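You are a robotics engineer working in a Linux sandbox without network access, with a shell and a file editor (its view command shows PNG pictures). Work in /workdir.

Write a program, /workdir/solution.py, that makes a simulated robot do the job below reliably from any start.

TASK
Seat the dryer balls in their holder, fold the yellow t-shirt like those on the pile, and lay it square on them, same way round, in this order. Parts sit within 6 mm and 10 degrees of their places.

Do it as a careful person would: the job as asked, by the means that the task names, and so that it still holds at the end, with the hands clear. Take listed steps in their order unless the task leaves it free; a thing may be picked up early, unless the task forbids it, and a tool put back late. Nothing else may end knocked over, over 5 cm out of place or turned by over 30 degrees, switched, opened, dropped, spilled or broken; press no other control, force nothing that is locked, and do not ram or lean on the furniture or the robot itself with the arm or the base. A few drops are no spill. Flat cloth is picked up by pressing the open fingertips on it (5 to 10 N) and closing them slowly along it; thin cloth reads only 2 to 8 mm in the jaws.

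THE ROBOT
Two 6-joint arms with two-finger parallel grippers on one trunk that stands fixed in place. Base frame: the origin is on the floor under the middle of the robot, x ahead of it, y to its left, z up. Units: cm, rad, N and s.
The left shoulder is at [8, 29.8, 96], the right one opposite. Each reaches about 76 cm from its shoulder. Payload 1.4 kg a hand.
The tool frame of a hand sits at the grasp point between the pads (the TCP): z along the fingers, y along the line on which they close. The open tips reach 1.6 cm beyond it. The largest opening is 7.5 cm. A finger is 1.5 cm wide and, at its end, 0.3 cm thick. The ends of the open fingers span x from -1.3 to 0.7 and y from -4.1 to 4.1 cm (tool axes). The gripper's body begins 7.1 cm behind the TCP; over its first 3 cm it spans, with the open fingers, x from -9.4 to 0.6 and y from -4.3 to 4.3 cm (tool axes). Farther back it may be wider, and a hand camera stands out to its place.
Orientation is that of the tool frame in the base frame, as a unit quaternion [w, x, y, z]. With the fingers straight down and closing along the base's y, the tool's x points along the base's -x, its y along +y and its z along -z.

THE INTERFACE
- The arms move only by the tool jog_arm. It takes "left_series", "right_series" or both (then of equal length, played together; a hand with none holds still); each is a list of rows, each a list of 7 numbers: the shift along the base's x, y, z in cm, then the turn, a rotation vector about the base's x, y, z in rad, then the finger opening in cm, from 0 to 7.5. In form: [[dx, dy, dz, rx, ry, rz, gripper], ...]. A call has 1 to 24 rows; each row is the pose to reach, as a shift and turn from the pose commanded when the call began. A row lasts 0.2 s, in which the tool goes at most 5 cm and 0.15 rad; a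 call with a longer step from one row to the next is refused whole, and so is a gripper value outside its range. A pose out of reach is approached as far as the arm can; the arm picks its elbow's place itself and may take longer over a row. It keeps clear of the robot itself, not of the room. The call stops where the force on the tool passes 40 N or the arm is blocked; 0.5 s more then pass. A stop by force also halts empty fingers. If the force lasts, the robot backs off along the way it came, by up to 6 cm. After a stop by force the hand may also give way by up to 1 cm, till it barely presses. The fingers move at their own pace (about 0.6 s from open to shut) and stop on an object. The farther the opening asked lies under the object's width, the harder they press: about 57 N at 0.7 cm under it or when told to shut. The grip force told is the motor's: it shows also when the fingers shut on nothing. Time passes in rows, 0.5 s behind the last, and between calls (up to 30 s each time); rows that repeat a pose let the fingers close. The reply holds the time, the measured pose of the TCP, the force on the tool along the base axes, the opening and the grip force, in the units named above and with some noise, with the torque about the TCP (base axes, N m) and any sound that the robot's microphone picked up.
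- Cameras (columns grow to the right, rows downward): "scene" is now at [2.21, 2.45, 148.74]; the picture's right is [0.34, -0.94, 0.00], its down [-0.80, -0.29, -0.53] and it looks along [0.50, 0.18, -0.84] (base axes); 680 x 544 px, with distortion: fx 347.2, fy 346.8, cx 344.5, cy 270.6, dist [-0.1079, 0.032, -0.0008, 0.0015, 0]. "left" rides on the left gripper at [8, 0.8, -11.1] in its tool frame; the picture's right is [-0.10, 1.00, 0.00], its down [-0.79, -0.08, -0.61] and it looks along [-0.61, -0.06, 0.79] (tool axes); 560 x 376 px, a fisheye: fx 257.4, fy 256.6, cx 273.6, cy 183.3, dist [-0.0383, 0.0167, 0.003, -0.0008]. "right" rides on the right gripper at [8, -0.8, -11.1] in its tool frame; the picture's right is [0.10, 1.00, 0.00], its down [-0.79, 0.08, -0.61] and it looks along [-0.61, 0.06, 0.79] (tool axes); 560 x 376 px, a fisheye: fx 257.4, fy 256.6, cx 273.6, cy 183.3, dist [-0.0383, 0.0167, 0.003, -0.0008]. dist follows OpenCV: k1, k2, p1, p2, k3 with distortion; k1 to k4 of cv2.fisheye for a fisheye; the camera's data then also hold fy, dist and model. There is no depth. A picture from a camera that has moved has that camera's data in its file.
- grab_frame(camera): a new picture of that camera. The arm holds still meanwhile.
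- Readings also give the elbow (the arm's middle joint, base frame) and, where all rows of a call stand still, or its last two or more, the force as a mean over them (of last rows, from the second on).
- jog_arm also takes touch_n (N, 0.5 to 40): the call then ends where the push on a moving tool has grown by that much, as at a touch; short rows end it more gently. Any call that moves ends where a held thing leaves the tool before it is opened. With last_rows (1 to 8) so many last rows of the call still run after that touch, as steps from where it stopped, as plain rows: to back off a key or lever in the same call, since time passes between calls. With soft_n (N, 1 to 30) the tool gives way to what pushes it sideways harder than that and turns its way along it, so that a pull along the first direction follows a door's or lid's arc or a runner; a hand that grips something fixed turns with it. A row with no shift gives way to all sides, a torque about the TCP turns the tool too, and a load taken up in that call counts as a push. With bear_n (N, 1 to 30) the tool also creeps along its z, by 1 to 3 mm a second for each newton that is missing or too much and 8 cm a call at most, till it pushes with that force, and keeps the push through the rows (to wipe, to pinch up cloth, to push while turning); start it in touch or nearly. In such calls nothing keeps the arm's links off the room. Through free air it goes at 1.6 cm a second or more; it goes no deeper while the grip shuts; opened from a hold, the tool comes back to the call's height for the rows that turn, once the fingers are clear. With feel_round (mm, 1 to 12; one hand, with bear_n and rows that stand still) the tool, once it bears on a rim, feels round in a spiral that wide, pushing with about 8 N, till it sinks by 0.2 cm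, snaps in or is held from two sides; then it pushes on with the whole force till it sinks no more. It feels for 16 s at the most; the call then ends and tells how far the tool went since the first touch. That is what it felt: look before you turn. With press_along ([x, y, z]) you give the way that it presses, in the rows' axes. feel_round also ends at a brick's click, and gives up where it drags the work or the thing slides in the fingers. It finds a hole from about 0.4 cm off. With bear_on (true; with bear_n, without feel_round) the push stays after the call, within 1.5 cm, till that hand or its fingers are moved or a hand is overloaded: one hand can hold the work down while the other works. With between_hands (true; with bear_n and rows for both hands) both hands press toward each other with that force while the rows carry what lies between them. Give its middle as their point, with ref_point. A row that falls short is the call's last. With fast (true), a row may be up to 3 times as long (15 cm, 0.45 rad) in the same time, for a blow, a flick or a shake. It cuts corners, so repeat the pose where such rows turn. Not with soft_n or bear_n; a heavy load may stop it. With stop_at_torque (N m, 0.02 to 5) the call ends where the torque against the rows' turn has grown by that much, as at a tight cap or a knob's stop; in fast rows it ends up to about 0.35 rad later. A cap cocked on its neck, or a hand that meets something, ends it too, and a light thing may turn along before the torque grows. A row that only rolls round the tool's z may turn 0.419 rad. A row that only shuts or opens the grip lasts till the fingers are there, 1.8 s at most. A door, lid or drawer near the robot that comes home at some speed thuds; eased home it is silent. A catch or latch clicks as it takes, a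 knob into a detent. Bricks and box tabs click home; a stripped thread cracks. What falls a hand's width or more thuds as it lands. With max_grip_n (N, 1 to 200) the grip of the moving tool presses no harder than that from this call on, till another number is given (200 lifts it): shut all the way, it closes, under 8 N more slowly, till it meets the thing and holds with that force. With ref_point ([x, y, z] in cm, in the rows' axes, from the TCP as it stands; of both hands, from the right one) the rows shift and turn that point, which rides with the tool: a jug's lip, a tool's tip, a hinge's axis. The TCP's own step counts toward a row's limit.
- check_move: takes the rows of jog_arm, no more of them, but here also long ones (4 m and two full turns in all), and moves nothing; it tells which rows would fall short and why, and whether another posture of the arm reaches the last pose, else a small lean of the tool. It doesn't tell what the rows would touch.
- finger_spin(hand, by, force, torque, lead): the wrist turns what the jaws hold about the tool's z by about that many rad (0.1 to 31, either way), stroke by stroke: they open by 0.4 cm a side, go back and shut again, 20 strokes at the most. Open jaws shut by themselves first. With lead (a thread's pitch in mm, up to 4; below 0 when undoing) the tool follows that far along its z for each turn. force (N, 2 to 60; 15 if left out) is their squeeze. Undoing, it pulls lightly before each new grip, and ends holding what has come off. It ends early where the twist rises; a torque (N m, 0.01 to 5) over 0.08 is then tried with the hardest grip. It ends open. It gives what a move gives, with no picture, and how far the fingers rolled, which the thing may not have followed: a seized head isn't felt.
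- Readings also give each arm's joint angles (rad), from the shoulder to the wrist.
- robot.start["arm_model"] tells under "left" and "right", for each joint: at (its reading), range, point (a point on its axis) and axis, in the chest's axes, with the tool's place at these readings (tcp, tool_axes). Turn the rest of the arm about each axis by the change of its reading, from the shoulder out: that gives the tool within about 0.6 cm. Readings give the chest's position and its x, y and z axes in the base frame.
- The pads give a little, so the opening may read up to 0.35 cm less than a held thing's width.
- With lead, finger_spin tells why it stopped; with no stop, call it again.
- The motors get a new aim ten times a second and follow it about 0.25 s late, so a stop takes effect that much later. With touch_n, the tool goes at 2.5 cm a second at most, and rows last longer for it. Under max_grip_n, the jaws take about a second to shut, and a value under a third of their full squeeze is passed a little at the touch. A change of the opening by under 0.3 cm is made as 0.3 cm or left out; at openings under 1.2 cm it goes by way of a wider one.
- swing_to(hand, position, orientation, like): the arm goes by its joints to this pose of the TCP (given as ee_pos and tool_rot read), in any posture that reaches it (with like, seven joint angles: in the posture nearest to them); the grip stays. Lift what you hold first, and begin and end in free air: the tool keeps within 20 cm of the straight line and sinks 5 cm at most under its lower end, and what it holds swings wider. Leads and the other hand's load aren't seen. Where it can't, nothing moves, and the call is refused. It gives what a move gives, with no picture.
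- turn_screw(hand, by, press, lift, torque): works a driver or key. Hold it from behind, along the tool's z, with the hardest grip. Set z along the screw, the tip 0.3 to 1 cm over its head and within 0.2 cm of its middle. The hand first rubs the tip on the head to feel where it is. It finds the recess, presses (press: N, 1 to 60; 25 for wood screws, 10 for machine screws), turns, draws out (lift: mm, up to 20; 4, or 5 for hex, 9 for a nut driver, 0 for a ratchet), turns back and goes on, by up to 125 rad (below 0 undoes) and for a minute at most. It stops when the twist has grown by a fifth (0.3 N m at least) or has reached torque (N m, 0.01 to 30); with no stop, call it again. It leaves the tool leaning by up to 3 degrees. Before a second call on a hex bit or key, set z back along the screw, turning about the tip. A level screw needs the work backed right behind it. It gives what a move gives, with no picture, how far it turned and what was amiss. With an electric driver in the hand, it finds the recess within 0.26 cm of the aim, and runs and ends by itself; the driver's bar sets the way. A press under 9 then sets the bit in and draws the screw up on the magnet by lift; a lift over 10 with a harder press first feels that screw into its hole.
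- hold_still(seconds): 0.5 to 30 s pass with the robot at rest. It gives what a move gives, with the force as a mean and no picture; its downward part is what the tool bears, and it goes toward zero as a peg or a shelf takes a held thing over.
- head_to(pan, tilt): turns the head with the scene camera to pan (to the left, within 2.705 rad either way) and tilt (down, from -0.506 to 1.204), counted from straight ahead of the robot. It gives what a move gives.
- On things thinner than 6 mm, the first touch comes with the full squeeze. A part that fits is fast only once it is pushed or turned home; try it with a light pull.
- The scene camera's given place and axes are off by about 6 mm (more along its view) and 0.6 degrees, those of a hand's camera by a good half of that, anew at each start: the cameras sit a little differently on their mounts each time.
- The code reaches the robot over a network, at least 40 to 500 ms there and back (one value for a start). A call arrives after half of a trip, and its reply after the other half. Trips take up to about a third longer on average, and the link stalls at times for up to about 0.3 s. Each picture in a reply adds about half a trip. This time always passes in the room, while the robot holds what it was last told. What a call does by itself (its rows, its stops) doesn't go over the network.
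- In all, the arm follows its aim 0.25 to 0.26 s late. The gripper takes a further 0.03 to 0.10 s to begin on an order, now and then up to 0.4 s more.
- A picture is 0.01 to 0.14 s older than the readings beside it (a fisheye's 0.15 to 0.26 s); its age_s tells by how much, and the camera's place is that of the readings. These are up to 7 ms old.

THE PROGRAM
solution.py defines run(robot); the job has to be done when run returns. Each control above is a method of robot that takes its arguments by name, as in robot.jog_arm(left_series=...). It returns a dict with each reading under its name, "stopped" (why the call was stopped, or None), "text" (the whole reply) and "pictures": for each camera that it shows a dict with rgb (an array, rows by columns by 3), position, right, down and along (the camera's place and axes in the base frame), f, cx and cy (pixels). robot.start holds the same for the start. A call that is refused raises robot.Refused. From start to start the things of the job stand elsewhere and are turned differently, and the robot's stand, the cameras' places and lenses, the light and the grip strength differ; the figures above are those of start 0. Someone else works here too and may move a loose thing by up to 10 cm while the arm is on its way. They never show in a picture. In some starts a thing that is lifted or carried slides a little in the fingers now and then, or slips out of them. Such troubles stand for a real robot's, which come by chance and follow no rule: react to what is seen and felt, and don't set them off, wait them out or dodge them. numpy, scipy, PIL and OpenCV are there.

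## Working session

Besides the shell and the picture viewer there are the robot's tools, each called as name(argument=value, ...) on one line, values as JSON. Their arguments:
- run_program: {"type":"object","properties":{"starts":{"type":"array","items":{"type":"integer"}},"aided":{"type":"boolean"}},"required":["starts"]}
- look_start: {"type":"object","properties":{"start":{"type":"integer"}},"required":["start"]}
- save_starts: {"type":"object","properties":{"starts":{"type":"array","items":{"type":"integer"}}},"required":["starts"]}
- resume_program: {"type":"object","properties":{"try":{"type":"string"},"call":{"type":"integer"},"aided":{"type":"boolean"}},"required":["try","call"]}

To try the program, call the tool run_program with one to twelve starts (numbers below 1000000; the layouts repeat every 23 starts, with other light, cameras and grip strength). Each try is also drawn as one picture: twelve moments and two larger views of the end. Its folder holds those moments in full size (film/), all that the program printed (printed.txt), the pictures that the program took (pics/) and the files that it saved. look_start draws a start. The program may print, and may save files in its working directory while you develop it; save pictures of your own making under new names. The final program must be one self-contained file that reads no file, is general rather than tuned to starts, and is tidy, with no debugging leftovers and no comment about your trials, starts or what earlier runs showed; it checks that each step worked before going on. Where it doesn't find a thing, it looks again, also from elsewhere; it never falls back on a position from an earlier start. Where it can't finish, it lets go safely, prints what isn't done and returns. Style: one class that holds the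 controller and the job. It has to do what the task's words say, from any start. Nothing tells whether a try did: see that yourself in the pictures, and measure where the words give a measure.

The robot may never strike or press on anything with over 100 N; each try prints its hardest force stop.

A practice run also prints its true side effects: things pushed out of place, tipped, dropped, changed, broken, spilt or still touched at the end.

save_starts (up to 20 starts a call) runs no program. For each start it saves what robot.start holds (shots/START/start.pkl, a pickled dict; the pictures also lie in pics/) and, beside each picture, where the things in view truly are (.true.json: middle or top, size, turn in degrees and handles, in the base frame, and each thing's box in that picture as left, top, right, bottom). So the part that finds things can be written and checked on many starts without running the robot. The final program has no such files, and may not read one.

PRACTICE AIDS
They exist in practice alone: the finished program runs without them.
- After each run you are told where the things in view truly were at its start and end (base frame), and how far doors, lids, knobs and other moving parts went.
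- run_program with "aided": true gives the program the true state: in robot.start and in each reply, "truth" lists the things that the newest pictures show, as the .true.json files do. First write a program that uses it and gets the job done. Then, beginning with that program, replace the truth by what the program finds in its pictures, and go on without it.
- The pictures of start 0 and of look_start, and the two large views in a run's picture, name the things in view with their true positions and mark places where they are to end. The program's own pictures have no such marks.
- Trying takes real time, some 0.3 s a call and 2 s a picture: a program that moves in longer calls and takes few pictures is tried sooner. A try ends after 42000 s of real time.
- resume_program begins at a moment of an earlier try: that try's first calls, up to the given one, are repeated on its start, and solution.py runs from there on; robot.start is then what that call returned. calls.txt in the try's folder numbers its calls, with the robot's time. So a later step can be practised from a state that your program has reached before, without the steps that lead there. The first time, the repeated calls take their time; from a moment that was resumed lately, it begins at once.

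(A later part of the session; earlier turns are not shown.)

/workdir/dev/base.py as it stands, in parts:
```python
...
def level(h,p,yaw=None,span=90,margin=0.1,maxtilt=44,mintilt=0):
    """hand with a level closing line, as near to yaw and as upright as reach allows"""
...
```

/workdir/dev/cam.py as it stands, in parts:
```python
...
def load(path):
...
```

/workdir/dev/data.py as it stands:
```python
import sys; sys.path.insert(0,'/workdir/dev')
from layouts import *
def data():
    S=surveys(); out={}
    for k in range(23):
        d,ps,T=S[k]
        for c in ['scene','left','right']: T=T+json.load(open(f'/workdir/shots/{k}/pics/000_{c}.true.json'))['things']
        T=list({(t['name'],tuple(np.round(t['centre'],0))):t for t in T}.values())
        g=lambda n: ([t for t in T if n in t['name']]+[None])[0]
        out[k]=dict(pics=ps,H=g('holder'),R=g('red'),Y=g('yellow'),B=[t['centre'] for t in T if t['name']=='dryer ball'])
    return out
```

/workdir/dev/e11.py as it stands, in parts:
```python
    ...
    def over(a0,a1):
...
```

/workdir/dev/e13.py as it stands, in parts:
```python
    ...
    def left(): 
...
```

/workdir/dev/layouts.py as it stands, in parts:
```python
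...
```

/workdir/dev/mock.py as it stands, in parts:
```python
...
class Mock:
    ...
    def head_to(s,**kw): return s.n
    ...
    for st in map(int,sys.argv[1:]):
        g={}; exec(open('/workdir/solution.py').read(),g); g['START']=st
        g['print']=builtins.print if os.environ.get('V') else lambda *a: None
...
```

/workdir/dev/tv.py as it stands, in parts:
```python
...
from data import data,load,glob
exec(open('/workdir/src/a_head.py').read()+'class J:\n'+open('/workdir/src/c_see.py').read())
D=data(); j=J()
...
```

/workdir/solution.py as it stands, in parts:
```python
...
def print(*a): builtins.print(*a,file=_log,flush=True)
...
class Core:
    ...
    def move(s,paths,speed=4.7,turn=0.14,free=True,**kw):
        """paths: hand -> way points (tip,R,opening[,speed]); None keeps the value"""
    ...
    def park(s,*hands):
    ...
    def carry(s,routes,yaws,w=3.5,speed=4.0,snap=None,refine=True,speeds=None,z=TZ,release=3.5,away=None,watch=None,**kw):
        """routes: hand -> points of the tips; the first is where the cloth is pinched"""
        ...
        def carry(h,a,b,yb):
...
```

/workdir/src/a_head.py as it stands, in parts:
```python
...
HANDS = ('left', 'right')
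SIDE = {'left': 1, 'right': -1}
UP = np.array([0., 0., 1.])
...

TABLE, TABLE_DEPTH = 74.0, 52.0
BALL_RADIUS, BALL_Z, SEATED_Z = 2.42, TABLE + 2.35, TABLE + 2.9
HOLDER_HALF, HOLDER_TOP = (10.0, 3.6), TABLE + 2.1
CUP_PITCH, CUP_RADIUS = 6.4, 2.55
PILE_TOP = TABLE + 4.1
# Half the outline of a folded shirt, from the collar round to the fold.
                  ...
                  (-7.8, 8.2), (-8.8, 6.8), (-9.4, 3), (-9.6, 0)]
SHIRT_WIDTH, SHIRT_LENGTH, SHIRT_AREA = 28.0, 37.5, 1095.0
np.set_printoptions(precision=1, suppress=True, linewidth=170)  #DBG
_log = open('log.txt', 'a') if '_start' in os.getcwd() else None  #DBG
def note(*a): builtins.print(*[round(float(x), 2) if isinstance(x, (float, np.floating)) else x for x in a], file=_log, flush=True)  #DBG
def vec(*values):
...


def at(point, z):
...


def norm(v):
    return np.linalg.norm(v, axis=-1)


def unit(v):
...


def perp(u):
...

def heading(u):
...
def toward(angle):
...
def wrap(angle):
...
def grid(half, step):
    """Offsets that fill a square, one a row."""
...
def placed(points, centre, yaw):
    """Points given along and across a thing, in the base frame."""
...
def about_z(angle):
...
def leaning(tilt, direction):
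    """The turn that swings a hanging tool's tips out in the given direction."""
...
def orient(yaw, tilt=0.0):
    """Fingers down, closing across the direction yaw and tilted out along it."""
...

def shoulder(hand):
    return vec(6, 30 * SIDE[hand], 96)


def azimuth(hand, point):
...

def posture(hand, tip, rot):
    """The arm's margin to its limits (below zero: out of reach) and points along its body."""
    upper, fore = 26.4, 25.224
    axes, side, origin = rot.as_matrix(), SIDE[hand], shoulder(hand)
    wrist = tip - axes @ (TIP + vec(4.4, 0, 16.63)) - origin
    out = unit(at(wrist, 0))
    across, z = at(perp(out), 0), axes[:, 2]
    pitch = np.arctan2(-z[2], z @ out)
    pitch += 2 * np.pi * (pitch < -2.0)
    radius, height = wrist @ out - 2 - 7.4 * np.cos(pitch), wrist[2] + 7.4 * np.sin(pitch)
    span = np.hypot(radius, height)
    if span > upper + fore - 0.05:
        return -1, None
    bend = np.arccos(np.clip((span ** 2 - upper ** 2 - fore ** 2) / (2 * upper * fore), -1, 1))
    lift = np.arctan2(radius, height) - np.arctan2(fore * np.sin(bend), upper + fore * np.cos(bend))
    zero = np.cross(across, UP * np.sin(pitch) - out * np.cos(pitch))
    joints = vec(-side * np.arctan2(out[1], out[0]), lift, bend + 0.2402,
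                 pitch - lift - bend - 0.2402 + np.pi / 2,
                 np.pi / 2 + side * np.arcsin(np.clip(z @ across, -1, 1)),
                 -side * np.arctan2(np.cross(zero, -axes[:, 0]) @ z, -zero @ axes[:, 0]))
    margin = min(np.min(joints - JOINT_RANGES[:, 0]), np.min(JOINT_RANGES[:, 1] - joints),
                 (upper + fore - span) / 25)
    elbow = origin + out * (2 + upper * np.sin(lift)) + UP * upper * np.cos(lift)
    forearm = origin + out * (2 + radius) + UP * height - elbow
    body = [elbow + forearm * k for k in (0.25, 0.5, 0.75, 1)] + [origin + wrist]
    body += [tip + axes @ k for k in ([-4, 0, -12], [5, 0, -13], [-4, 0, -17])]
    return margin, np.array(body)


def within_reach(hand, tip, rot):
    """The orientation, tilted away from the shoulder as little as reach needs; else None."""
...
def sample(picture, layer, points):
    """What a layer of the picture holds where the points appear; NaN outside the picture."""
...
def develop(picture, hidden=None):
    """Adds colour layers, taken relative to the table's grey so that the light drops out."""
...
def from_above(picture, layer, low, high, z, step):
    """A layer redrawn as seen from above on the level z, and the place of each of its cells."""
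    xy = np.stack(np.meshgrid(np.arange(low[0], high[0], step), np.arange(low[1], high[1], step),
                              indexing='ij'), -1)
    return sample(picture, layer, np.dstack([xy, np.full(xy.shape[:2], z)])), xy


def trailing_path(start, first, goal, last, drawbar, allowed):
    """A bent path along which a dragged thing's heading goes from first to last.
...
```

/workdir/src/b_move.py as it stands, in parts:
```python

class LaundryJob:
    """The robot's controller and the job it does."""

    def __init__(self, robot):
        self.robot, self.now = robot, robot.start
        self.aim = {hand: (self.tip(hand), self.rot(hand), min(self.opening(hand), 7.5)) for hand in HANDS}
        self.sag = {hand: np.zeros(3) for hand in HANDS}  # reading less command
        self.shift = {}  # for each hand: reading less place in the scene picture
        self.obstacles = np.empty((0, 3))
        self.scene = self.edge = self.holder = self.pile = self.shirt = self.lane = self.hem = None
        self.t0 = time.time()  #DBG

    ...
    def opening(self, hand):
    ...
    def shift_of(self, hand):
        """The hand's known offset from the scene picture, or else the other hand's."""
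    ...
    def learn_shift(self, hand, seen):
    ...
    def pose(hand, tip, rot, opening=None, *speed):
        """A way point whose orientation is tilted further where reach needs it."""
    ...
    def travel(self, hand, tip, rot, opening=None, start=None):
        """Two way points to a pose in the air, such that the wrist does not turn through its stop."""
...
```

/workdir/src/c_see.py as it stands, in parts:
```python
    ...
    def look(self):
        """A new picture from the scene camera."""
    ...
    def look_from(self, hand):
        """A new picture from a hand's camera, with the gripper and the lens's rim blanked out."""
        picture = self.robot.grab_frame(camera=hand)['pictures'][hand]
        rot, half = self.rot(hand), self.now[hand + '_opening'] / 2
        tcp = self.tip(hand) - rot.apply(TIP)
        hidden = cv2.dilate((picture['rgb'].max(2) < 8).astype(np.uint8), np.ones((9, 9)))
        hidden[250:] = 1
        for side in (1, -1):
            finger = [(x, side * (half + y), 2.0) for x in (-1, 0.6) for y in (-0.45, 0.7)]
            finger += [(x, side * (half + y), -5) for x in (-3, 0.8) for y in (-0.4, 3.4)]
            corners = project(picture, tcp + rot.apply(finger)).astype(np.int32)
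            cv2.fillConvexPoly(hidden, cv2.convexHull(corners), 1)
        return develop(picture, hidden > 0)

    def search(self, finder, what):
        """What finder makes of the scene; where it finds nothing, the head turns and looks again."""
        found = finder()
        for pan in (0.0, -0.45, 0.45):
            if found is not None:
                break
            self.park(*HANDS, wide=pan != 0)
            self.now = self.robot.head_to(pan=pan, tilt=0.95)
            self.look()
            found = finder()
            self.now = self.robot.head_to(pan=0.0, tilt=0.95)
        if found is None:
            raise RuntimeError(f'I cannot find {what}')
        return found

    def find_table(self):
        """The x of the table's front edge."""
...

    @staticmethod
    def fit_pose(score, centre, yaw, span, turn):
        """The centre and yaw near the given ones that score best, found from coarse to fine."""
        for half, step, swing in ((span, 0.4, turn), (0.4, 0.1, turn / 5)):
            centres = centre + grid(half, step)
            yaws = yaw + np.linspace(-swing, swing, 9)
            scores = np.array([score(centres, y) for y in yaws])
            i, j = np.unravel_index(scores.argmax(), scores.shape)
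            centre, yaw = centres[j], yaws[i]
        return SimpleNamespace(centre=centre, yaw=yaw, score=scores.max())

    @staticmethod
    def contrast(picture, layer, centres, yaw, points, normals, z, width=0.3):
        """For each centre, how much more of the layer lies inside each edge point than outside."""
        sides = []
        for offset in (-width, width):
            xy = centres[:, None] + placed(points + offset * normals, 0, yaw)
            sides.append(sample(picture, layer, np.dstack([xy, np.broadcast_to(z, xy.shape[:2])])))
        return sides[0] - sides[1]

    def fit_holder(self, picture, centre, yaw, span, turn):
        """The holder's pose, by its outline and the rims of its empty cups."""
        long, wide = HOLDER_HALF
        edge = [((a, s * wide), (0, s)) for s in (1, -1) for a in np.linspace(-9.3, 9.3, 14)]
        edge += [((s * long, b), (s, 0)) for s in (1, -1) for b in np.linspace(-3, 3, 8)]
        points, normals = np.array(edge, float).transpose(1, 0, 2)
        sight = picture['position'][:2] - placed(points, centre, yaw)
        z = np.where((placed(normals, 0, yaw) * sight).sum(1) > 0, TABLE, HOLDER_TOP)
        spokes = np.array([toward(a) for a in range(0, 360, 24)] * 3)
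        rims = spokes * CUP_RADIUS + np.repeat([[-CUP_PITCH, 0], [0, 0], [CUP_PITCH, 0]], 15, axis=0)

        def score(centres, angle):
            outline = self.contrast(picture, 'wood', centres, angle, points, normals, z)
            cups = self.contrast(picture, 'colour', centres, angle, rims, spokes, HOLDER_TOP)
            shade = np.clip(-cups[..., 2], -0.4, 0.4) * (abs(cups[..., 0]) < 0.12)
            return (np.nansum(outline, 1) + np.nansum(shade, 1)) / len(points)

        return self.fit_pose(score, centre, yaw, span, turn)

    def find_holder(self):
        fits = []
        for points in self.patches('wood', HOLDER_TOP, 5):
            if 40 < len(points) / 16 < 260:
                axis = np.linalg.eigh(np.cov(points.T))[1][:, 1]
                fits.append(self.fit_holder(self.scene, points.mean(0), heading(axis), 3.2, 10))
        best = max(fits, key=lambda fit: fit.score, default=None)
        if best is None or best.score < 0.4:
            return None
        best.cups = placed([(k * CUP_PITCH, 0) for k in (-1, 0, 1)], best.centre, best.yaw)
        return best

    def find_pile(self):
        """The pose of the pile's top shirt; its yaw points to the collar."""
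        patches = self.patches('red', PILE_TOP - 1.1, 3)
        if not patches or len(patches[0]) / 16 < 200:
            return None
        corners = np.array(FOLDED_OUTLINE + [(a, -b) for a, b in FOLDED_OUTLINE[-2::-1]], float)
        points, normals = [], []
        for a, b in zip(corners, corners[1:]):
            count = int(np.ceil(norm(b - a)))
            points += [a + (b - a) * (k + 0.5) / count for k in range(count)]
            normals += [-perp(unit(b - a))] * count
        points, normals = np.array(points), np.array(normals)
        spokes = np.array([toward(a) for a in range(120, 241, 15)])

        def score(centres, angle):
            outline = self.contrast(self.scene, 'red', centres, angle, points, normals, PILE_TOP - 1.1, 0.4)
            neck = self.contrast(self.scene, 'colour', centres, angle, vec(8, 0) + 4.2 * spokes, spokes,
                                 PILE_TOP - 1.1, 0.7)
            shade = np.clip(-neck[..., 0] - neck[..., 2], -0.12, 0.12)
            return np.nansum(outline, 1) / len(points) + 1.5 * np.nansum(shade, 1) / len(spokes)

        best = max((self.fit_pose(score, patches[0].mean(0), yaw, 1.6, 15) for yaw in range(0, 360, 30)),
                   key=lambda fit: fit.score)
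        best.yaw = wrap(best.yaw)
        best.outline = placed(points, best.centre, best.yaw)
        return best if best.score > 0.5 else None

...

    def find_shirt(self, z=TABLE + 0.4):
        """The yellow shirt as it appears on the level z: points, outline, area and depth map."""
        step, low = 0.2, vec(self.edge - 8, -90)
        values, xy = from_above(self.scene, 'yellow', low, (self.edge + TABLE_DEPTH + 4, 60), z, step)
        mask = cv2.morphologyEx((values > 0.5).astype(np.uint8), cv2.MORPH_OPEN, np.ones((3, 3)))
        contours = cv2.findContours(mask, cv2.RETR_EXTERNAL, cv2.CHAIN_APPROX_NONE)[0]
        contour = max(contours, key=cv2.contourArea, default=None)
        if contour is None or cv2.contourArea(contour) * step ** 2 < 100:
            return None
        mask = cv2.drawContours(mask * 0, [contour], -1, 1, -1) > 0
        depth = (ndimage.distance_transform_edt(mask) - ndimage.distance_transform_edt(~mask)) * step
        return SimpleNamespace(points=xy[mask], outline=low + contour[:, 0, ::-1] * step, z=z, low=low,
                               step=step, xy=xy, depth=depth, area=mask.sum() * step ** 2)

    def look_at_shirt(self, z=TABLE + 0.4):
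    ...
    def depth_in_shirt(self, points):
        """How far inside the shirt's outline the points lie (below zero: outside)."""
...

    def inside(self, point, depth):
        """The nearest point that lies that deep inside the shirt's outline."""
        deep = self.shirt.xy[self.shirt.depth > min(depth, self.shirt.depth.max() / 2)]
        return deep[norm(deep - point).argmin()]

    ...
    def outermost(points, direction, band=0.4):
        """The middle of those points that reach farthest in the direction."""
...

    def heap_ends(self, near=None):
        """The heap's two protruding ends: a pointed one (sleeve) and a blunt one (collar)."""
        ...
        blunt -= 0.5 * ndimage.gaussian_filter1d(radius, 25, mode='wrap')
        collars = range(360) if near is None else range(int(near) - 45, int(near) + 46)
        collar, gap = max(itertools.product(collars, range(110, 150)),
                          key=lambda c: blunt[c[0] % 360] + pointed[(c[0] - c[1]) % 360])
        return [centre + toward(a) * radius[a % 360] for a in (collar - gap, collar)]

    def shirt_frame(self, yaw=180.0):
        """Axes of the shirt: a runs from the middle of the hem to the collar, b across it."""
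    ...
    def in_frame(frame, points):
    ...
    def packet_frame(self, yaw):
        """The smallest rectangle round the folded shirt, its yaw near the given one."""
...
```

```bash
cd /workdir; cat > src/d_job.py <<'E'

    # ------------------------------------------------------------------ the dryer balls

    def survey(self):
        """Finds the table, the holder and the pile."""
        self.park(*HANDS, wide=True)
        self.look()
        self.edge = self.edge or self.search(self.find_table, 'the table')
        self.holder = self.search(self.find_holder, 'the ball holder')
        self.pile = self.search(self.find_pile, 'the pile')
        block = placed(grid(1, 0.125) * HOLDER_HALF, self.holder.centre, self.holder.yaw)
        stack = placed(grid(1, 0.25) * (9.5, 8.8), self.pile.centre, self.pile.yaw)
        self.obstacles = np.r_[level(block, SEATED_Z + BALL_RADIUS), level(stack, PILE_TOP)]
        note('SURVEY', self.now['t'], round(time.time() - self.t0), 'edge', self.edge, 'holder', self.holder.centre, self.holder.yaw, self.holder.score, 'pile', self.pile.centre, self.pile.yaw, self.pile.score)  #DBG

    def seat_balls(self):
        """Fills the holder's cups, looking at the table anew before each ball."""
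        for _ in range(14):
            self.survey()
            if not self.holder.empty:
                return
            if self.holds_ball('left') or self.fetch_ball():
                self.seat_ball(max(self.holder.empty, key=lambda k: distance('left', self.holder.cups[k])))
        raise RuntimeError('the balls do not stay in their holder')

    def fetch_ball(self):
        """Takes a loose ball in the left hand, or brings it nearer with the right one."""
        balls = self.search(self.find_loose_balls, 'a loose dryer ball')
        ball = min(balls, key=lambda b: distance('left', b))
        shirt = self.find_shirt(TABLE + 1)
        clutter = np.concatenate([self.obstacles[:, :2], *([] if shirt is None else [shirt.points[::20]]),
                                  *(b[:2] + grid(2, 2) for b in balls if b is not ball)])
        note('BALL', ball, 'of', len(balls), 'cups', self.holder.empty, self.ball_scores, self.ball_rest)  #DBG
        if distance('left', ball) < 56:
            return self.take_ball('left', ball, clutter)
        if self.take_ball('right', ball, clutter):
            spots = vec(self.edge + 22, 0) + grid(14, 2)
            room = norm(spots[:, None] - clutter).min(1)
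            cost = np.maximum(distance('left', spots), distance('right', spots)) + 5 * np.maximum(0, 8 - room)
            place = at(spots[cost.argmin()] + self.shift_of('right'), BALL_Z + 0.1)
            rot = self.grip_rot('right', place, azimuth('right', place))
            self.move({'right': self.travel('right', at(place, 86), rot)})
            self.set_ball_down('right', place, rot)
        return False

    @staticmethod
    def grip_rot(hand, place, yaw):
        rot = within_reach(hand, place - UP, orient(yaw))
        if rot is None:
            raise RuntimeError('a ball or its place is out of reach')
        return rot

    def holds_ball(self, hand):
        return self.aim[hand][2] == BALL_GRIP and self.opening(hand) > BALL_GRIP + 0.2

    def take_ball(self, hand, ball, clutter):
        """Grips the ball, with the fingers clear of the clutter round it, and lifts it."""
        def crowding(yaw):
            fingers = ball[:2] + np.outer([4.1, -4.1], perp(toward(yaw)))
            return 30 * max(0, 2.5 - norm(fingers[:, None] - clutter).min())

        facing = azimuth(hand, ball)
        yaw = min(facing + np.arange(-90, 91, 15), key=lambda y: crowding(y) + 0.2 * abs(y - facing))
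        place = ball + at(self.shift_of(hand), 0)
        rot = self.grip_rot(hand, place, yaw)
        self.move({hand: self.travel(hand, place + 11 * UP, rot, 7.5) + [self.pose(hand, place + 5 * UP, rot)]})
        seen = self.ball_in_view(self.look_from(hand), place)
        if seen is None:
            return False
        if norm(seen - place) < 3:
            self.learn_shift(hand, (seen - ball)[:2])
        tip = seen + rot.apply(BALL_TO_TIP)
        if not self.move({hand: [self.pose(hand, tip + 4 * UP, rot), self.pose(hand, tip, rot, None, 1.5)]}):
            return False
        note('  at ball', hand, self.tip(hand), 'want', tip, 'yaw', yaw - facing, 'tilt', tilt_of(rot), self.now[hand + '_contact_force'])  #DBG
        self.move({hand: [(tip, None, None)] + [(tip + 0.1 * k * UP, None, BALL_GRIP) for k in (1, 0, 1, 0)]
                   + [self.pose(hand, at(tip, 86), rot)]})
        note('  holding', self.opening(hand), self.now[hand + '_grip_force'])  #DBG
        return self.holds_ball(hand)

    def seat_ball(self, index):
        """Takes the ball over a cup, looks from the hand where the holder is, and sets the ball in."""
        cup = self.holder.cups[index] + self.shift_of('left')
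        facing = azimuth('left', cup)
        askew = (self.holder.yaw - facing + 90) % 180 - 90
        rot = self.grip_rot('left', at(cup, BALL_Z), facing + askew - np.clip(askew, -35, 35))
        self.move({'left': self.travel('left', at(cup, 86), rot) + [self.pose('left', at(cup, 81), rot)]})
        seen = self.holder_in_view(self.look_from('left')) if self.holds_ball('left') else None
        if seen is not None:
            self.set_ball_down('left', at(placed(CUPS[index], seen.centre, seen.yaw), SEATED_Z + 0.4), rot)

    def set_ball_down(self, hand, centre, rot):
        tip = centre + rot.apply(BALL_TO_TIP)
        self.move({hand: [self.pose(hand, tip + 3.5 * UP, rot), self.pose(hand, tip, rot, None, 1.2)]}, free=False)
        note('  down', self.tip(hand), 'want', tip, 'tilt', tilt_of(rot), self.now[hand + '_contact_force'], self.opening(hand))  #DBG
        self.move({hand: [(tip + 0.1 * k * UP, None, 6.5) for k in (1, 0, 1)]
                   + [self.pose(hand, at(tip, 86), rot, None, 3)]})

    # ------------------------------------------------------------------ spreading the shirt

    def choose_lane(self):
        """Where the shirt is to lie, collar toward the robot: the y of its middle, the x of its hem."""
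        self.hem = np.clip(self.edge + 36.5, 60, max(65, self.edge + 34.5))
        x, y = self.obstacles[:, :2].T
        half = np.interp(self.hem - x, [-8, -2, 10, 16], [0, 17, 17, 23])
        lanes = np.arange(-20, 16.0)
        gaps = (abs(y - lanes[:, None]) - half).min(1)
        cost = 3 * np.maximum(0, 1.5 - gaps) + 0.5 * np.maximum(0, 5 - gaps) + 0.3 * abs(lanes)
        self.lane = lanes[cost.argmin()]
        note('LANE', self.lane, 'gap', gaps[cost.argmin()], 'hem', self.hem)  #DBG

    def turn_heap(self):
        """Slides the heap into the lane, its sleeve to the left and its collar to the right."""
        goal = vec(self.hem - 20, self.lane)
        for _ in range(3):
            centre = self.shirt.points.mean(0)
            turn = (235 - heading(self.heap_ends()[1] - centre) + 90) % 360 - 90
            note('HEAP', centre, 'turn', turn, 'goal', goal)  #DBG
            if abs(turn) < 25 and norm(centre - goal) < 7:
                return
            hand = min(HANDS, key=lambda h: max(distance(h, centre), distance(h, goal)))
            ends = [at(point + self.shift_of(hand), TABLE + 2.4) for point in (centre, goal)]
            turn = np.clip(1.15 * turn, -190, 190)
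            yaw = (azimuth(hand, ends[0]) + azimuth(hand, ends[1]) - turn) / 2
            tilt = max(tilt_of(self.grip_rot(hand, end, y)) for end, y in zip(ends, (yaw, yaw + turn)))
            path = []
            for slid, turned in ((0, 0), (0.3, 0.1), (0.55, 0.35), (0.8, 0.65), (1, 1)):
                tip = ends[0] + slid * (ends[1] - ends[0])
                path.append(self.pose(hand, tip, leaning(tilt, azimuth(hand, tip)) * orient(yaw + turned * turn)))
            self.move({hand: self.travel(hand, ends[0] + 9 * UP, path[0][1], 7.5) + [(*path[0], 2.5)]})
            self.move({hand: path[1:] + [self.pose(hand, ends[1] + 9 * UP, path[-1][1])]})
            self.park(hand)
            self.look_at_shirt(TABLE + 1)

    def lay_out(self, spots, half, profile, yaws, **options):
        """Lifts the shirt by two spots and lays it down along a profile of (x, z) in the lane."""
        routes = {}
        for hand, spot in zip(HANDS, spots):
            y = self.lane + SIDE[hand] * half
            routes[hand] = [at(spot, TABLE), at(spot, TABLE + 10)] + [vec(x, y, z) for x, z in profile]
        note('LAY', spots, half)  #DBG
        return self.carry(routes, dict(zip(HANDS, yaws)), span=60, speed=4.6, **options)

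    def shake_out_heap(self):
        """Lifts the heap by its sleeve and collar, so that it falls open."""
        self.look_at_shirt(TABLE + 1)
        self.turn_heap()
        sleeve, collar = self.heap_ends()
        spots = [self.inside(sleeve, 1.2), collar + 2 * unit(self.shirt.points.mean(0) - collar)]
        near = self.hem - 32
        far = min(near + 34, 67)
        profile = [(far - 7, 112), (far, 106), (0.44 * near + 0.56 * far, 86), (near, TABLE + 1.5)]
        return self.lay_out(spots, 9.5, profile, (30, 120), width=4)

    def hang_by_sleeves(self, first):
        """Lifts the shirt by both sleeves and lays it down with the hem away from the robot."""
        outline = self.shirt.outline
        if first:
            beside = outline[norm(outline - self.outermost(outline, vec(-1.2, -1))) < 24]
            ends = [self.outermost(outline, vec(-1.2, 1)), self.outermost(beside, vec(0.3, -1))]
        else:
            ends = [self.outermost(outline, vec(-0.3, side)) for side in (1, -1)]
        near = self.hem - 32
        far = min(near + 29, 67)
        profile = [(far - 7, 107), (far, 102), (near + 16, 85), (near, TABLE + 1.3)]
        return self.lay_out([self.inside(end, 1.0) for end in ends], 19.5, profile, (-45, 45))

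    def hang_by_hem(self, frame):
        """Lifts the shirt by the corners of its hem and draws it out flat, away from the robot."""
        outline = self.shirt.outline[self.in_frame(frame, self.shirt.outline)[:, 0] < 9]
        spots = [self.inside(self.outermost(outline, toward(frame.yaw + 180 + 45 * side), 0.2), 1.1)
                 for side in (1, -1)]
        near = max(self.hem - 44, 20)
        profile = [(near + 2, 114), (near, 104 if near < self.edge - 2 else 110),
                   (self.hem - 30, 96), (self.hem - 14, 84), (self.hem - 1, TABLE + 1.3)]
        half = min(norm(spots[0] - spots[1]) / 2 + 0.2, SHIRT_WIDTH / 2 - 0.7)
        return self.lay_out(spots, half, profile, (-75, 75), away={hand: vec(1.5, 0) for hand in HANDS})

    def spread_shirt(self):
        """Brings the shirt from its heap to lying flat in the lane, and returns its frame."""
        last = None
        for _ in range(9):
            self.look_at_shirt()
            frame = self.shirt_frame()
            square_hem = frame.fill > 0.95 and abs(frame.width - SHIRT_WIDTH) < 2
            if square_hem and frame.length > SHIRT_LENGTH - 2.5 and self.shirt.area > 0.92 * SHIRT_AREA:
                if abs(frame.yaw - 180) < 12 and norm(frame.origin - (self.hem, self.lane)) < 6:
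                    return frame
                self.hang_by_hem(frame)
            elif self.shirt.area < 0.4 * SHIRT_AREA:
                last = 'heap' if self.shake_out_heap() else None
            elif last == 'sleeves':
                last = 'hem' if self.hang_by_hem(frame) else last
            else:
                last = 'sleeves' if self.hang_by_sleeves(first=last == 'heap') else last
        raise RuntimeError('the t-shirt does not come to lie flat')

    # ------------------------------------------------------------------ folding the shirt

    def half_outline(self, frame, hand):
        """The outline in the frame, with b counted toward the hand's side."""
        return self.in_frame(frame, self.shirt.outline) * (1, -SIDE[hand])

    def side_edge(self, frame, hand, low, high):
        """How far the shirt reaches toward the hand's side between two distances from the hem."""
        a, b = self.half_outline(frame, hand).T
        return b[(a > low) & (a < high)].max()

    def follow(self, frame, hand, edge):
        """Looks again and moves the frame along with the hem and with the hand's side of the shirt."""
        self.look_at_shirt()
        a, b = self.in_frame(frame, self.shirt.points).T
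        slid = np.percentile(a[abs(b) < 6], 0.5) - 0.15, -SIDE[hand] * (self.side_edge(frame, hand, 5, 13) - edge)
        frame.origin = placed(slid, frame.origin, frame.yaw)
        note('  edges', [(a, round(self.side_edge(frame, 'left', a - 1, a + 1), 1), round(self.side_edge(frame, 'right', a - 1, a + 1), 1)) for a in (2, 6, 10, 18, 26, 31)], 'slid', np.array(slid))  #DBG

    def spot_near(self, frame, hand, point):
        """The (a, b) of a spot to pinch just inside the outline near that point of the hand's side."""
        mirror = (1, -SIDE[hand])
        return self.in_frame(frame, self.inside(placed(point * mirror, frame.origin, frame.yaw), 0.9)) * mirror

    def fold_in(self, frame, hand, route, yaw, roll, **options):
        """Carries a flap along a route of (a, b, height) on the hand's side, rolling the hand over."""
        route = [at(placed((a, -SIDE[hand] * b), frame.origin, frame.yaw), TABLE + z) for a, b, z in route]
        turns = [Rot.from_euler('x', SIDE[hand] * roll * k, degrees=True) for k in (0, 0, 0.33, 0.67, 1)]
        return self.carry({hand: route}, {hand: frame.yaw - 180 + yaw}, turns,
                          away={hand: vec(0, -1.7 * SIDE[hand])}, **options)

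    def fold_sleeve(self, frame, hand):
        """Draws the sleeve over the back, which folds that side in."""
        outline = self.half_outline(frame, hand)
        a, b = self.spot_near(frame, hand, self.outermost(outline[outline[:, 0] > 16], vec(0, 1), 0.9))
        end = 2 * FOLD_LINE + 3.7 - b
        middle, radius = (b + end) / 2, (b - end) / 2
        arc = [(a, middle + radius * toward(t)[0], 0.8 + 0.95 * radius * toward(t)[1]) for t in (35, 80, 130)]
        note('SLEEVE', hand, a, b)  #DBG
        self.fold_in(frame, hand, [(a, b, 0), *arc, (a, end, 1.9)], 0, 35, speed=3.2)

    def fold_corner(self, frame, hand):
        """Turns the hem's corner in, as near to the hem as the hand reaches."""
        outline = self.half_outline(frame, hand)
        for low in (-2, 2, 3.5, 5, 6.5):
            near_hem = outline[(outline[:, 0] > low) & (outline[:, 0] < 12)]
            a, b = self.spot_near(frame, hand, self.outermost(near_hem, vec(-0.6, 1), 0.1))
            spot = at(placed((a, -SIDE[hand] * b), frame.origin, frame.yaw) + self.shift_of(hand), TABLE)
            if posture(hand, spot, orient(azimuth(hand, spot), 43))[0] > 0.05:
                break
        note('CORNER', hand, a, b)  #DBG
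        route = [(a, b, 0), (a, b - 1, 2.8), (a + 1.5, 8.5, 4.2), (a + 1.2, 5.5, 3.4), (a + 1, 3.8, 1.5)]
        self.fold_in(frame, hand, route, -45 * SIDE[hand], 40, width=3, speed=2.5)

    def fold_sides(self, frame):
        """Folds both sides in, so that a straight strip is left."""
        for hand, other in (HANDS, HANDS[::-1]):
            anchor = self.side_edge(frame, other, 5, 13)
            for _ in range(5):
                if self.side_edge(frame, hand, 18, 32) > FOLD_LINE + 4:
                    self.fold_sleeve(frame, hand)
                elif self.side_edge(frame, hand, 0, 8) > FOLD_LINE + 1.1:
                    self.fold_corner(frame, hand)
                else:
                    break
                self.follow(frame, other, anchor)

    def fold_in_half(self, frame):
        """Draws the strip nearer by its shoulders and lays these over on the hem."""
        outline = self.in_frame(frame, self.shirt.outline)
        length = outline[:, 0].max() - 0.2
        top, bottom = outline[outline[:, 0] > length - 5], outline[abs(outline[:, 0] - 8) < 5]
        first, last = ((part[:, 1].min() + part[:, 1].max()) / 2 for part in (top, bottom))
        pull = max(0, frame.origin[0] - max(57, self.edge + 22))
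        routes = {}
        for hand in HANDS:
            b = -6.7 * SIDE[hand]
            start = top[abs(top[:, 1] - first - b) < 1, 0].max() - 1
            end = pull + length - start - 1
            middle, radius = (start + pull + end) / 2, (start + pull - end) / 2
            route = [(start, b + first, 0), (start + min(pull, 1), b + first, 4), (start + pull - 2.2, b + first, 8)]
            route += [(middle + radius * toward(t)[0], b + last, 0.8 + 0.85 * radius * toward(t)[1])
                      for t in (60, 90, 120, 150)] + [(end, b + last, 2.6)]
            routes[hand] = [at(placed(point[:2], frame.origin, frame.yaw), TABLE + point[2]) for point in route]
        note('HALF', length, 'pull', pull, first, last)  #DBG
        self.carry(routes, {'left': -80, 'right': 80}, lean=25, speed=3.5, away={hand: vec(2, 0) for hand in HANDS})

    def fold_shirt(self):
        self.choose_lane()
        self.park(*HANDS)
        frame = self.spread_shirt()
        self.fold_sides(frame)
        for _ in range(3):
            self.fold_in_half(frame)
            self.look_at_shirt(TABLE + 1.2)
            if self.packet_frame(0).length < 26:
                return
        raise RuntimeError('the t-shirt does not fold in half')

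    # ------------------------------------------------------------------ the pile

    def drag_onto_pile(self, packet):
        """Lifts the folded shirt by a corner of its fold and draws it onto the pile."""
        pile = self.pile
        spot = self.inside(placed((-packet.length / 2, -packet.width / 2), packet.origin, packet.yaw), 1.1)
        goal = placed(self.in_frame(packet, spot), pile.centre, pile.yaw)
        back, first, turn = unit(pile.centre - goal), heading(spot - packet.origin), wrap(pile.yaw - packet.yaw)
        points, headings = trailing_path(
            spot, first, goal + 8 * back, first + turn, 13,
            lambda p: (distance('right', p) < 68) & (p[..., 0] < self.edge + 42))
        gone = np.r_[0, np.cumsum(norm(np.diff(points, axis=0)))]
        heights = np.minimum(np.interp(gone, [0, 5, 12, 24], [0, 8, 12, 17]),
                             np.interp(gone[-1] - gone, [0, 6, 12], [12, 15.5, 17]))
        route = [at(point, TABLE + z) for point, z in zip(points, heights)]
        route += [at(goal + 4.5 * back, PILE_TOP + 6), at(goal + 2 * back, PILE_TOP + 3), at(goal, PILE_TOP + 1.6)]
        turns = [about_z(angle - first) for angle in headings] + [about_z(turn)] * 3
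        shape = self.shirt_edge(packet)

        def watch():
            self.look()
            seen = self.fit_pose(lambda centres, yaw: np.nanmean(self.contrast(
                self.scene, 'yellow', centres, yaw, *shape, PILE_TOP + 1.2, 0.7), 1),
                pile.centre + 2 * back, pile.yaw, 4.4, 20)
            note('  watch', seen.centre - pile.centre, wrap(seen.yaw - pile.yaw), seen.score, 'back', back)  #DBG
            return at(np.clip(pile.centre + 2 * back - seen.centre, -2.5, 2.5) * (seen.score > 0.4), 0)

        note('DRAG', spot, goal, 'turn', turn)  #DBG
        return self.carry({'right': route}, {'right': wrap(first + 90)}, turns, width=4, speed=2.5, watch=watch)

    def stack_shirt(self):
        for _ in range(3):
            self.survey()
            self.shirt = self.search(lambda: self.find_shirt(TABLE + 1.2), 'the folded t-shirt')
            if self.drag_onto_pile(self.packet_frame(0)):
                break
        self.park(*HANDS, wide=True)
        self.look_at_shirt(PILE_TOP + 1.2)
        packet = self.packet_frame(self.pile.yaw)
        note('RESULT', placed(packet.origin - self.pile.centre, 0, -self.pile.yaw), packet.yaw - self.pile.yaw, packet.length, packet.width)  #DBG

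    # ------------------------------------------------------------------ the whole job

    def let_go(self):
        """Sets down what the hands still hold and takes them away."""
        for hand in HANDS:
            if self.holds_ball(hand):
                place = vec(self.edge + 8, 15 * SIDE[hand], BALL_Z + 0.1)
                rot = orient(azimuth(hand, place))
                self.move({hand: self.travel(hand, at(place, 86), rot)})
                self.set_ball_down(hand, place, rot)
        self.move({hand: [(None, None, 6.5)] * 3 for hand in HANDS})
        self.park(*HANDS, wide=True)

    def run(self):
        steps = [('seat the dryer balls', self.seat_balls), ('fold the t-shirt', self.fold_shirt),
                 ('lay it on the pile', self.stack_shirt)]
        self.now = self.robot.head_to(pan=0.0, tilt=HEAD_TILT)
        steps = trial(self, steps)  #DBG
        for done, (_, step) in enumerate(steps):
            try:
                step()
            except (RuntimeError, self.robot.Refused) as trouble:
                self.let_go()
                print(f'Not done: {", ".join(name for name, _ in steps[done:])}; {trouble}.')
                note('FAILED', trouble)  #DBG
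                return
        print('Done.')


def trial(job, steps): return steps  #DBG
def run(robot):
    LaundryJob(robot).run()
E
python3 - <<'E'
p='/workdir/src/a_head.py'; s=open(p).read()
s=s.replace("CUP_PITCH, CUP_RADIUS = 6.4, 2.55\n","CUPS, CUP_RADIUS = np.array([[-6.4, 0], [0, 0], [6.4, 0]]), 2.55\nBALL_GRIP, BALL_TO_TIP = 4.0, np.array([0, 0, 0.9])\n")
s=s.replace("TABLE, TABLE_DEPTH","HEAD_TILT = 0.95\n\nTABLE, TABLE_DEPTH",1).replace("]])\n\nHEAD_TILT","]])\nHEAD_TILT")
s=s.replace("28.0, 37.5, 1095.0\n","28.0, 37.5, 1095.0\nFOLD_LINE = 8.8  # from the shirt's middle to where a side is folded\n")
s=s.replace('''def norm(v):''','''def level(points, z):
    """Points of the plane, raised to the height z."""
    return np.concatenate([points, np.broadcast_to(z, points.shape[:-1])[..., None]], -1)


def norm(v):''')
s=s.replace('''def shoulder(hand):''','''def tilt_of(rot):
    return np.degrees(np.arccos(np.clip(-rot.apply(UP)[2], -1, 1)))


def shoulder(hand):''')
s=s.replace('''def posture(''','''def distance(hand, points):
    return norm(points[..., :2] - shoulder(hand)[:2])


def posture(''')
s=s.replace("np.dstack([xy, np.full(xy.shape[:2], z)])), xy","level(xy, z)), xy")
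open(p,'w').write(s)
p='/workdir/src/c_see.py'; s=open(p).read()
s=s.replace("tilt=0.95","tilt=HEAD_TILT").replace("self.now[hand + '_opening'] / 2","self.opening(hand) / 2")
s=s.replace("np.dstack([xy, np.broadcast_to(z, xy.shape[:2])])","level(xy, z)")
s=s.replace("np.repeat([[-CUP_PITCH, 0], [0, 0], [CUP_PITCH, 0]], 15, axis=0)","np.repeat(CUPS, 15, axis=0)")
s=s.replace("np.clip(-cups[..., 2], -0.4, 0.4)","np.clip(-cups[..., 2], -0.1, 0.4)")
s=s.replace('''        if best is None or best.score < 0.4:
            return None
        best.cups = placed([(k * CUP_PITCH, 0) for k in (-1, 0, 1)], best.centre, best.yaw)
        return best
''','''        if best is None or best.score < 0.3:
            return None
        best.cups = placed(CUPS, best.centre, best.yaw)
        wood = sample(self.scene, 'wood', level(best.cups[:, None] + grid(1, 0.5), SEATED_Z))
        best.empty = [k for k in range(len(CUPS)) if wood[k].mean() > 0.5]
        return best

    def holder_in_view(self, picture):
        """The holder as the left hand's camera sees it, or None if it is not where it stood."""
        centre = self.holder.centre + self.shift_of('left')
        best = max((self.fit_holder(picture, start, self.holder.yaw, 3.2, 8)
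                    for start in placed(CUPS, centre, self.holder.yaw)), key=lambda fit: fit.score)
        note('  holder seen', best.centre - centre, best.yaw - self.holder.yaw, best.score)  #DBG
        return best if best.score > 0.2 and norm(best.centre - centre) < 3.2 else None
''')
a=s.index("    @staticmethod\n    def roundness"); b=s.index("    def find_shirt")
s=s[:a]+'''    @staticmethod
    def roundness(picture, centres, band=0.14, full=0.3):
        """For each centre, how well a grey ball there explains the picture (0 to 1)."""
        sight = unit(centres - picture['position'])
        first = unit(np.cross(sight, [0, 1, 0]))
        angles = np.linspace(0, 2 * np.pi, 20, endpoint=False)[:, None]
        ring = first[:, None] * np.cos(angles) + np.cross(sight, first)[:, None] * np.sin(angles)
        core, inner, outer = (sample(picture, 'colour', centres[:, None] + ring * k * BALL_RADIUS)
                              for k in (0.55, 1 - band, 1 + band))
        step = np.minimum(norm(outer - inner) / full, 1) - 0.3 * np.minimum(norm(inner - core) / 0.6, 1)
        grey = (norm(inner[..., :2]) < 0.17) & (core[..., 2] > -1.6) & (inner[..., 2] < 0)
        return np.where(np.isnan(step), 0.25, step * grey).mean(1)

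    def find_loose_balls(self):
        """The middles of the balls that lie on the table, at most one for each empty cup."""
        colour, xy = from_above(self.scene, 'colour', (self.edge, -85),
                                (self.edge + TABLE_DEPTH, 85), BALL_Z, 0.4)
        shade = colour[..., 2]
        spots = xy[(norm(colour[..., :2]) < 0.15) & (shade < -0.15) & (shade > -1.2)]
        spots = spots[norm(spots[:, None] - self.holder.cups).min(1) > 3]
        scores = self.roundness(self.scene, level(spots, BALL_Z))
        balls = []
        self.ball_scores = []  #DBG
        while len(balls) < len(self.holder.empty) and scores.max(initial=0) > (0.7 if balls else 0.55):
            near = level(spots[scores.argmax()] + grid(0.4, 0.1), BALL_Z)
            fine = self.roundness(self.scene, near)
            weight = np.maximum(fine - fine.max() + 0.05, 0)
            balls.append(weight @ near / weight.sum())
            self.ball_scores.append(round(float(scores.max()), 2))  #DBG
            scores[norm(spots - balls[-1][:2]) < 4] = 0
        self.ball_rest = scores.max(initial=0)  #DBG
        return balls or None

    def ball_in_view(self, picture, place):
        """The middle of a ball near the place, by its direction and apparent size; or None."""
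        spots = place + level(grid(3.6, 0.3), 0)
        scores = self.roundness(picture, spots)
        if scores.max() < 0.5:
            note('  no ball', scores.max())  #DBG
            return None
        rays = spots[scores.argmax()] + level(grid(0.6, 0.1), 0) - picture['position']
        centres = (picture['position'] + rays * np.linspace(0.9, 1.1, 17)[:, None, None]).reshape(-1, 3)
        best = centres[self.roundness(picture, centres, 0.04, 0.6).argmax()]
        note('  ball seen', spots[scores.argmax()] - place, scores.max(), 'fine', best - place)  #DBG
        return best

'''+s[b:]
s=s.replace('''    def inside(self''','''    def seen_shift(self, hand):
        """How far from its place in the scene picture a touching hand's camera sees the shirt's edge."""
        picture, tip, guess = self.look_from(hand), self.tip(hand), self.shift_of(hand)
        yellow, xy = from_above(picture, 'yellow', tip[:2] - 6.5, tip[:2] + 6.5, tip[2], 0.1)
        lit = sample(picture, 'colour', level(xy, tip[2]))[..., 2] > -1.3
        cloth = ndimage.binary_opening(yellow > 0.5)
        bare = ndimage.binary_opening((yellow < 0.5) & lit, iterations=2)
        edge = xy[cloth & ndimage.binary_dilation(bare, iterations=2) & (norm(xy - tip[:2]) < 6.5)]
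        if len(edge) < 40:
            note('  shift', hand, 'no edge')  #DBG
            return None
        offsets = grid(3, 0.1)
        misfit = abs(self.depth_in_shirt(edge[::len(edge) // 60 + 1] - guess - offsets[:, None]) - 0.2)
        cost = np.minimum(misfit, 0.8).mean(1) + 0.025 * (offsets ** 2).sum(1)
        note('  shift', hand, guess, '+', offsets[cost.argmin()], 'n', len(edge), 'cost', cost.min())  #DBG
        return guess + offsets[cost.argmin()] if cost.min() < 0.45 else None

    def shirt_edge(self, frame):
        """Points round the shirt's outline in the frame, and the outward normal at each."""
        outline = ndimage.gaussian_filter1d(self.in_frame(frame, self.shirt.outline), 3, axis=0, mode='wrap')
        along = unit(np.roll(outline, -3, 0) - np.roll(outline, 3, 0))
        normals = along[:, ::-1] * (1, -1)
        return outline[::5], normals[::5] * np.sign((normals * outline).sum())

    def inside(self''')
s=s.replace("        best.outline = placed(points, best.centre, best.yaw)\n","")
s=s.replace("def heap_ends(self, near=None):","def heap_ends(self):").replace("        collars = range(360) if near is None else range(int(near) - 45, int(near) + 46)\n","").replace("itertools.product(collars,","itertools.product(range(360),")
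s=s.replace("blunt[c[0] % 360] + pointed[(c[0] - c[1]) % 360]","blunt[c[0]] + pointed[c[0] - c[1]]").replace("radius[a % 360] for","radius[a] for")
open(p,'w').write(s)
E
cat > build.py <<'E'
"""build.py [final|trial.py]"""
import sys
s=''.join(open(f'/workdir/src/{n}.py').read() for n in ('a_head','b_move','c_see','d_job')).replace('\n\nclass Laundry','\n\n\nclass Laundry').replace('\n\n\n\nclass','\n\n\nclass')
if sys.argv[1:]==['final']: s=''.join(l for l in s.splitlines(True) if not l.rstrip().endswith('#DBG'))
elif sys.argv[1:]: s+='\n'+open(sys.argv[1]).read()
open('/workdir/solution.py','w').write(s)
E
python3 build.py; cat > /tmp/t1.py <<'E'
import sys,time; sys.path.insert(0,'/workdir/dev')
from data import data,load,glob
exec(open('/workdir/solution.py').read())
j=LaundryJob.__new__(LaundryJob)
for f in sorted(glob.glob('/workdir/runs/01[56]_start*/pics/04[0-4]_scene.png')):
    j.scene=develop(load(f)); j.edge=j.find_table(); j.shirt=j.find_shirt(75); s,c=j.heap_ends(); m=j.shirt.points.mean(0); t=time.time(); H=j.find_holder()
    print(f[14:],s,c,round(heading(c-m)),round(wrap(heading(c-m)-heading(s-m))),H.centre,round(H.yaw),round(H.score,2),H.empty,[l[l.index("'neck'"):].strip() for l in open(f[:-18]+'log.txt') if 'turned' in l])
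D=data()
note=lambda *a: None
for k in range(23):
    j.scene=develop(D[k]['pics'][0]); j.edge=None; j.park=j.look=lambda *a,**k:0; j.now={'t':0}; j.t0=0; j.survey(); j.choose_lane(); B=j.find_loose_balls()
    print(k,j.lane,round(j.hem),j.holder.empty,j.ball_scores,round(j.ball_rest,2),[round(distance('left',b)) for b in B],end=' | ')
E
python3 /tmp/t1.py
```

```text
015_start108/pics/042_scene.png [39.2  7.6] [ 37.3 -14.9] -125 124 [48.2 31.2] 59 0.67 [] ["'neck': [39.5, -15.0, 74.2]}"]
015_start131/pics/042_scene.png [50.   8.8] [ 37.1 -10.5] -152 127 [51.6 34. ] 58 0.7 [] ["'neck': [35.9, -11.6, 74.2]}"]
015_start16/pics/041_scene.png [40.   6.9] [ 39.  -15.4] -124 122 [49.5 32.3] 58 0.59 [] ["'neck': [40.6, -15.5, 74.2]}"]
015_start39/pics/042_scene.png [44.6  7.8] [ 36.2 -13.4] -139 129 [50.4 32.2] 57 0.63 [] ["'neck': [36.5, -13.8, 74.2]}"]
015_start85/pics/042_scene.png [42.6  8. ] [ 35.6 -13.4] -135 130 [50.  31.9] 57 0.4 [] ["'neck': [36.7, -14.1, 74.2]}"]
016_start108/pics/042_scene.png [38.8  6.5] [ 35.3 -15.7] -128 126 [48.1 31.8] 61 0.62 [] ["'neck': [37.4, -15.9, 74.5]}"]
016_start131/pics/042_scene.png [48.3  9.4] [ 38.1 -11.6] -144 127 [51.6 34.2] 58 0.74 [] ["'neck': [37.0, -12.5, 74.2]}"]
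016_start62/pics/044_scene.png [ 37.1 -23.8] [60.   2.9] 29 141 [49.2 32.7] 59 0.61 [] []
016_start85/pics/042_scene.png [41.7  8. ] [ 36.4 -14. ] -130 131 [49.9 32. ] 57 0.4 [] ["'neck': [37.4, -14.4, 74.2]}"]
0 8.0 66 [0, 1, 2] [0.95, 0.95, 0.93] 0.52 [50, 50, 50] | 1 -13.0 63 [0, 1, 2] [0.96, 0.96, 0.95] 0.57 [46, 61, 55] | 2 -15.0 66 [0, 1, 2] [0.98, 0.97, 0.96] 0.53 [40, 57, 56] | 3 -6.0 65 [0, 1, 2] [0.96, 0.95, 0.8] 0.54 [60, 50, 68] | 4 -19.0 60 [0, 1, 2] [0.97, 0.97, 0.93] 0.55 [71, 41, 37] | 5 -7.0 67 [0, 1, 2] [0.97, 0.96, 0.95] 0.42 [56, 45, 56] | 6 -8.0 63 [0, 1, 2] [0.98, 0.97, 0.96] 0.51 [72, 35, 50] | 7 0.0 60 [0, 1, 2] [0.98, 0.97, 0.97] 0.64 [45, 75, 37] | 8 -20.0 63 [0, 1, 2] [0.96, 0.96, 0.93] 0.54 [51, 63, 54] | 9 -10.0 71 [0, 1, 2] [0.97, 0.96, 0.96] 0.51 [48, 44, 43] | 10 14.0 60 [0, 1, 2] [0.96, 0.9, 0.88] 0.54 [41, 30, 42] | 11 -5.0 60 [0, 1, 2] [0.98, 0.97, 0.96] 0.57 [60, 34, 41] | 12 -14.0 63 [0, 1, 2] [0.96, 0.95, 0.95] 0.55 [37, 42, 55] | 13 -4.0 64 [0, 1, 2] [0.97, 0.97, 0.95] 0.68 [40, 50, 68] | 14 6.0 66 [0, 1, 2] [0.94, 0.92, 0.92] 0.71 [44, 49, 41] | 15 -8.0 66 [0, 1, 2] [0.97, 0.96, 0.95] 0.63 [54, 34, 76] | 16 -5.0 63 [0, 1, 2] [0.97, 0.96, 0.96] 0.72 [34, 62, 52] | 17 -2.0 63 [0, 1, 2] [0.98, 0.97, 0.97] 0.67 [75, 50, 44] | 18 -7.0 60 [0, 1, 2] [0.98, 0.97, 0.97] 0.64 [27, 55, 26] | 19 0.0 65 [0, 1, 2] [0.96, 0.93, 0.92] 0.66 [44, 59, 52] | 20 0.0 60 [0, 1, 2] [0.98, 0.97, 0.94] 0.66 [60, 30, 41] | 21 -9.0 65 [0, 1, 2] [0.96, 0.96, 0.95] 0.69 [71, 59, 48] | 22 -14.0 66 [0, 1, 2] [0.97, 0.97, 0.95] 0.67 [42, 52, 52] | 
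```

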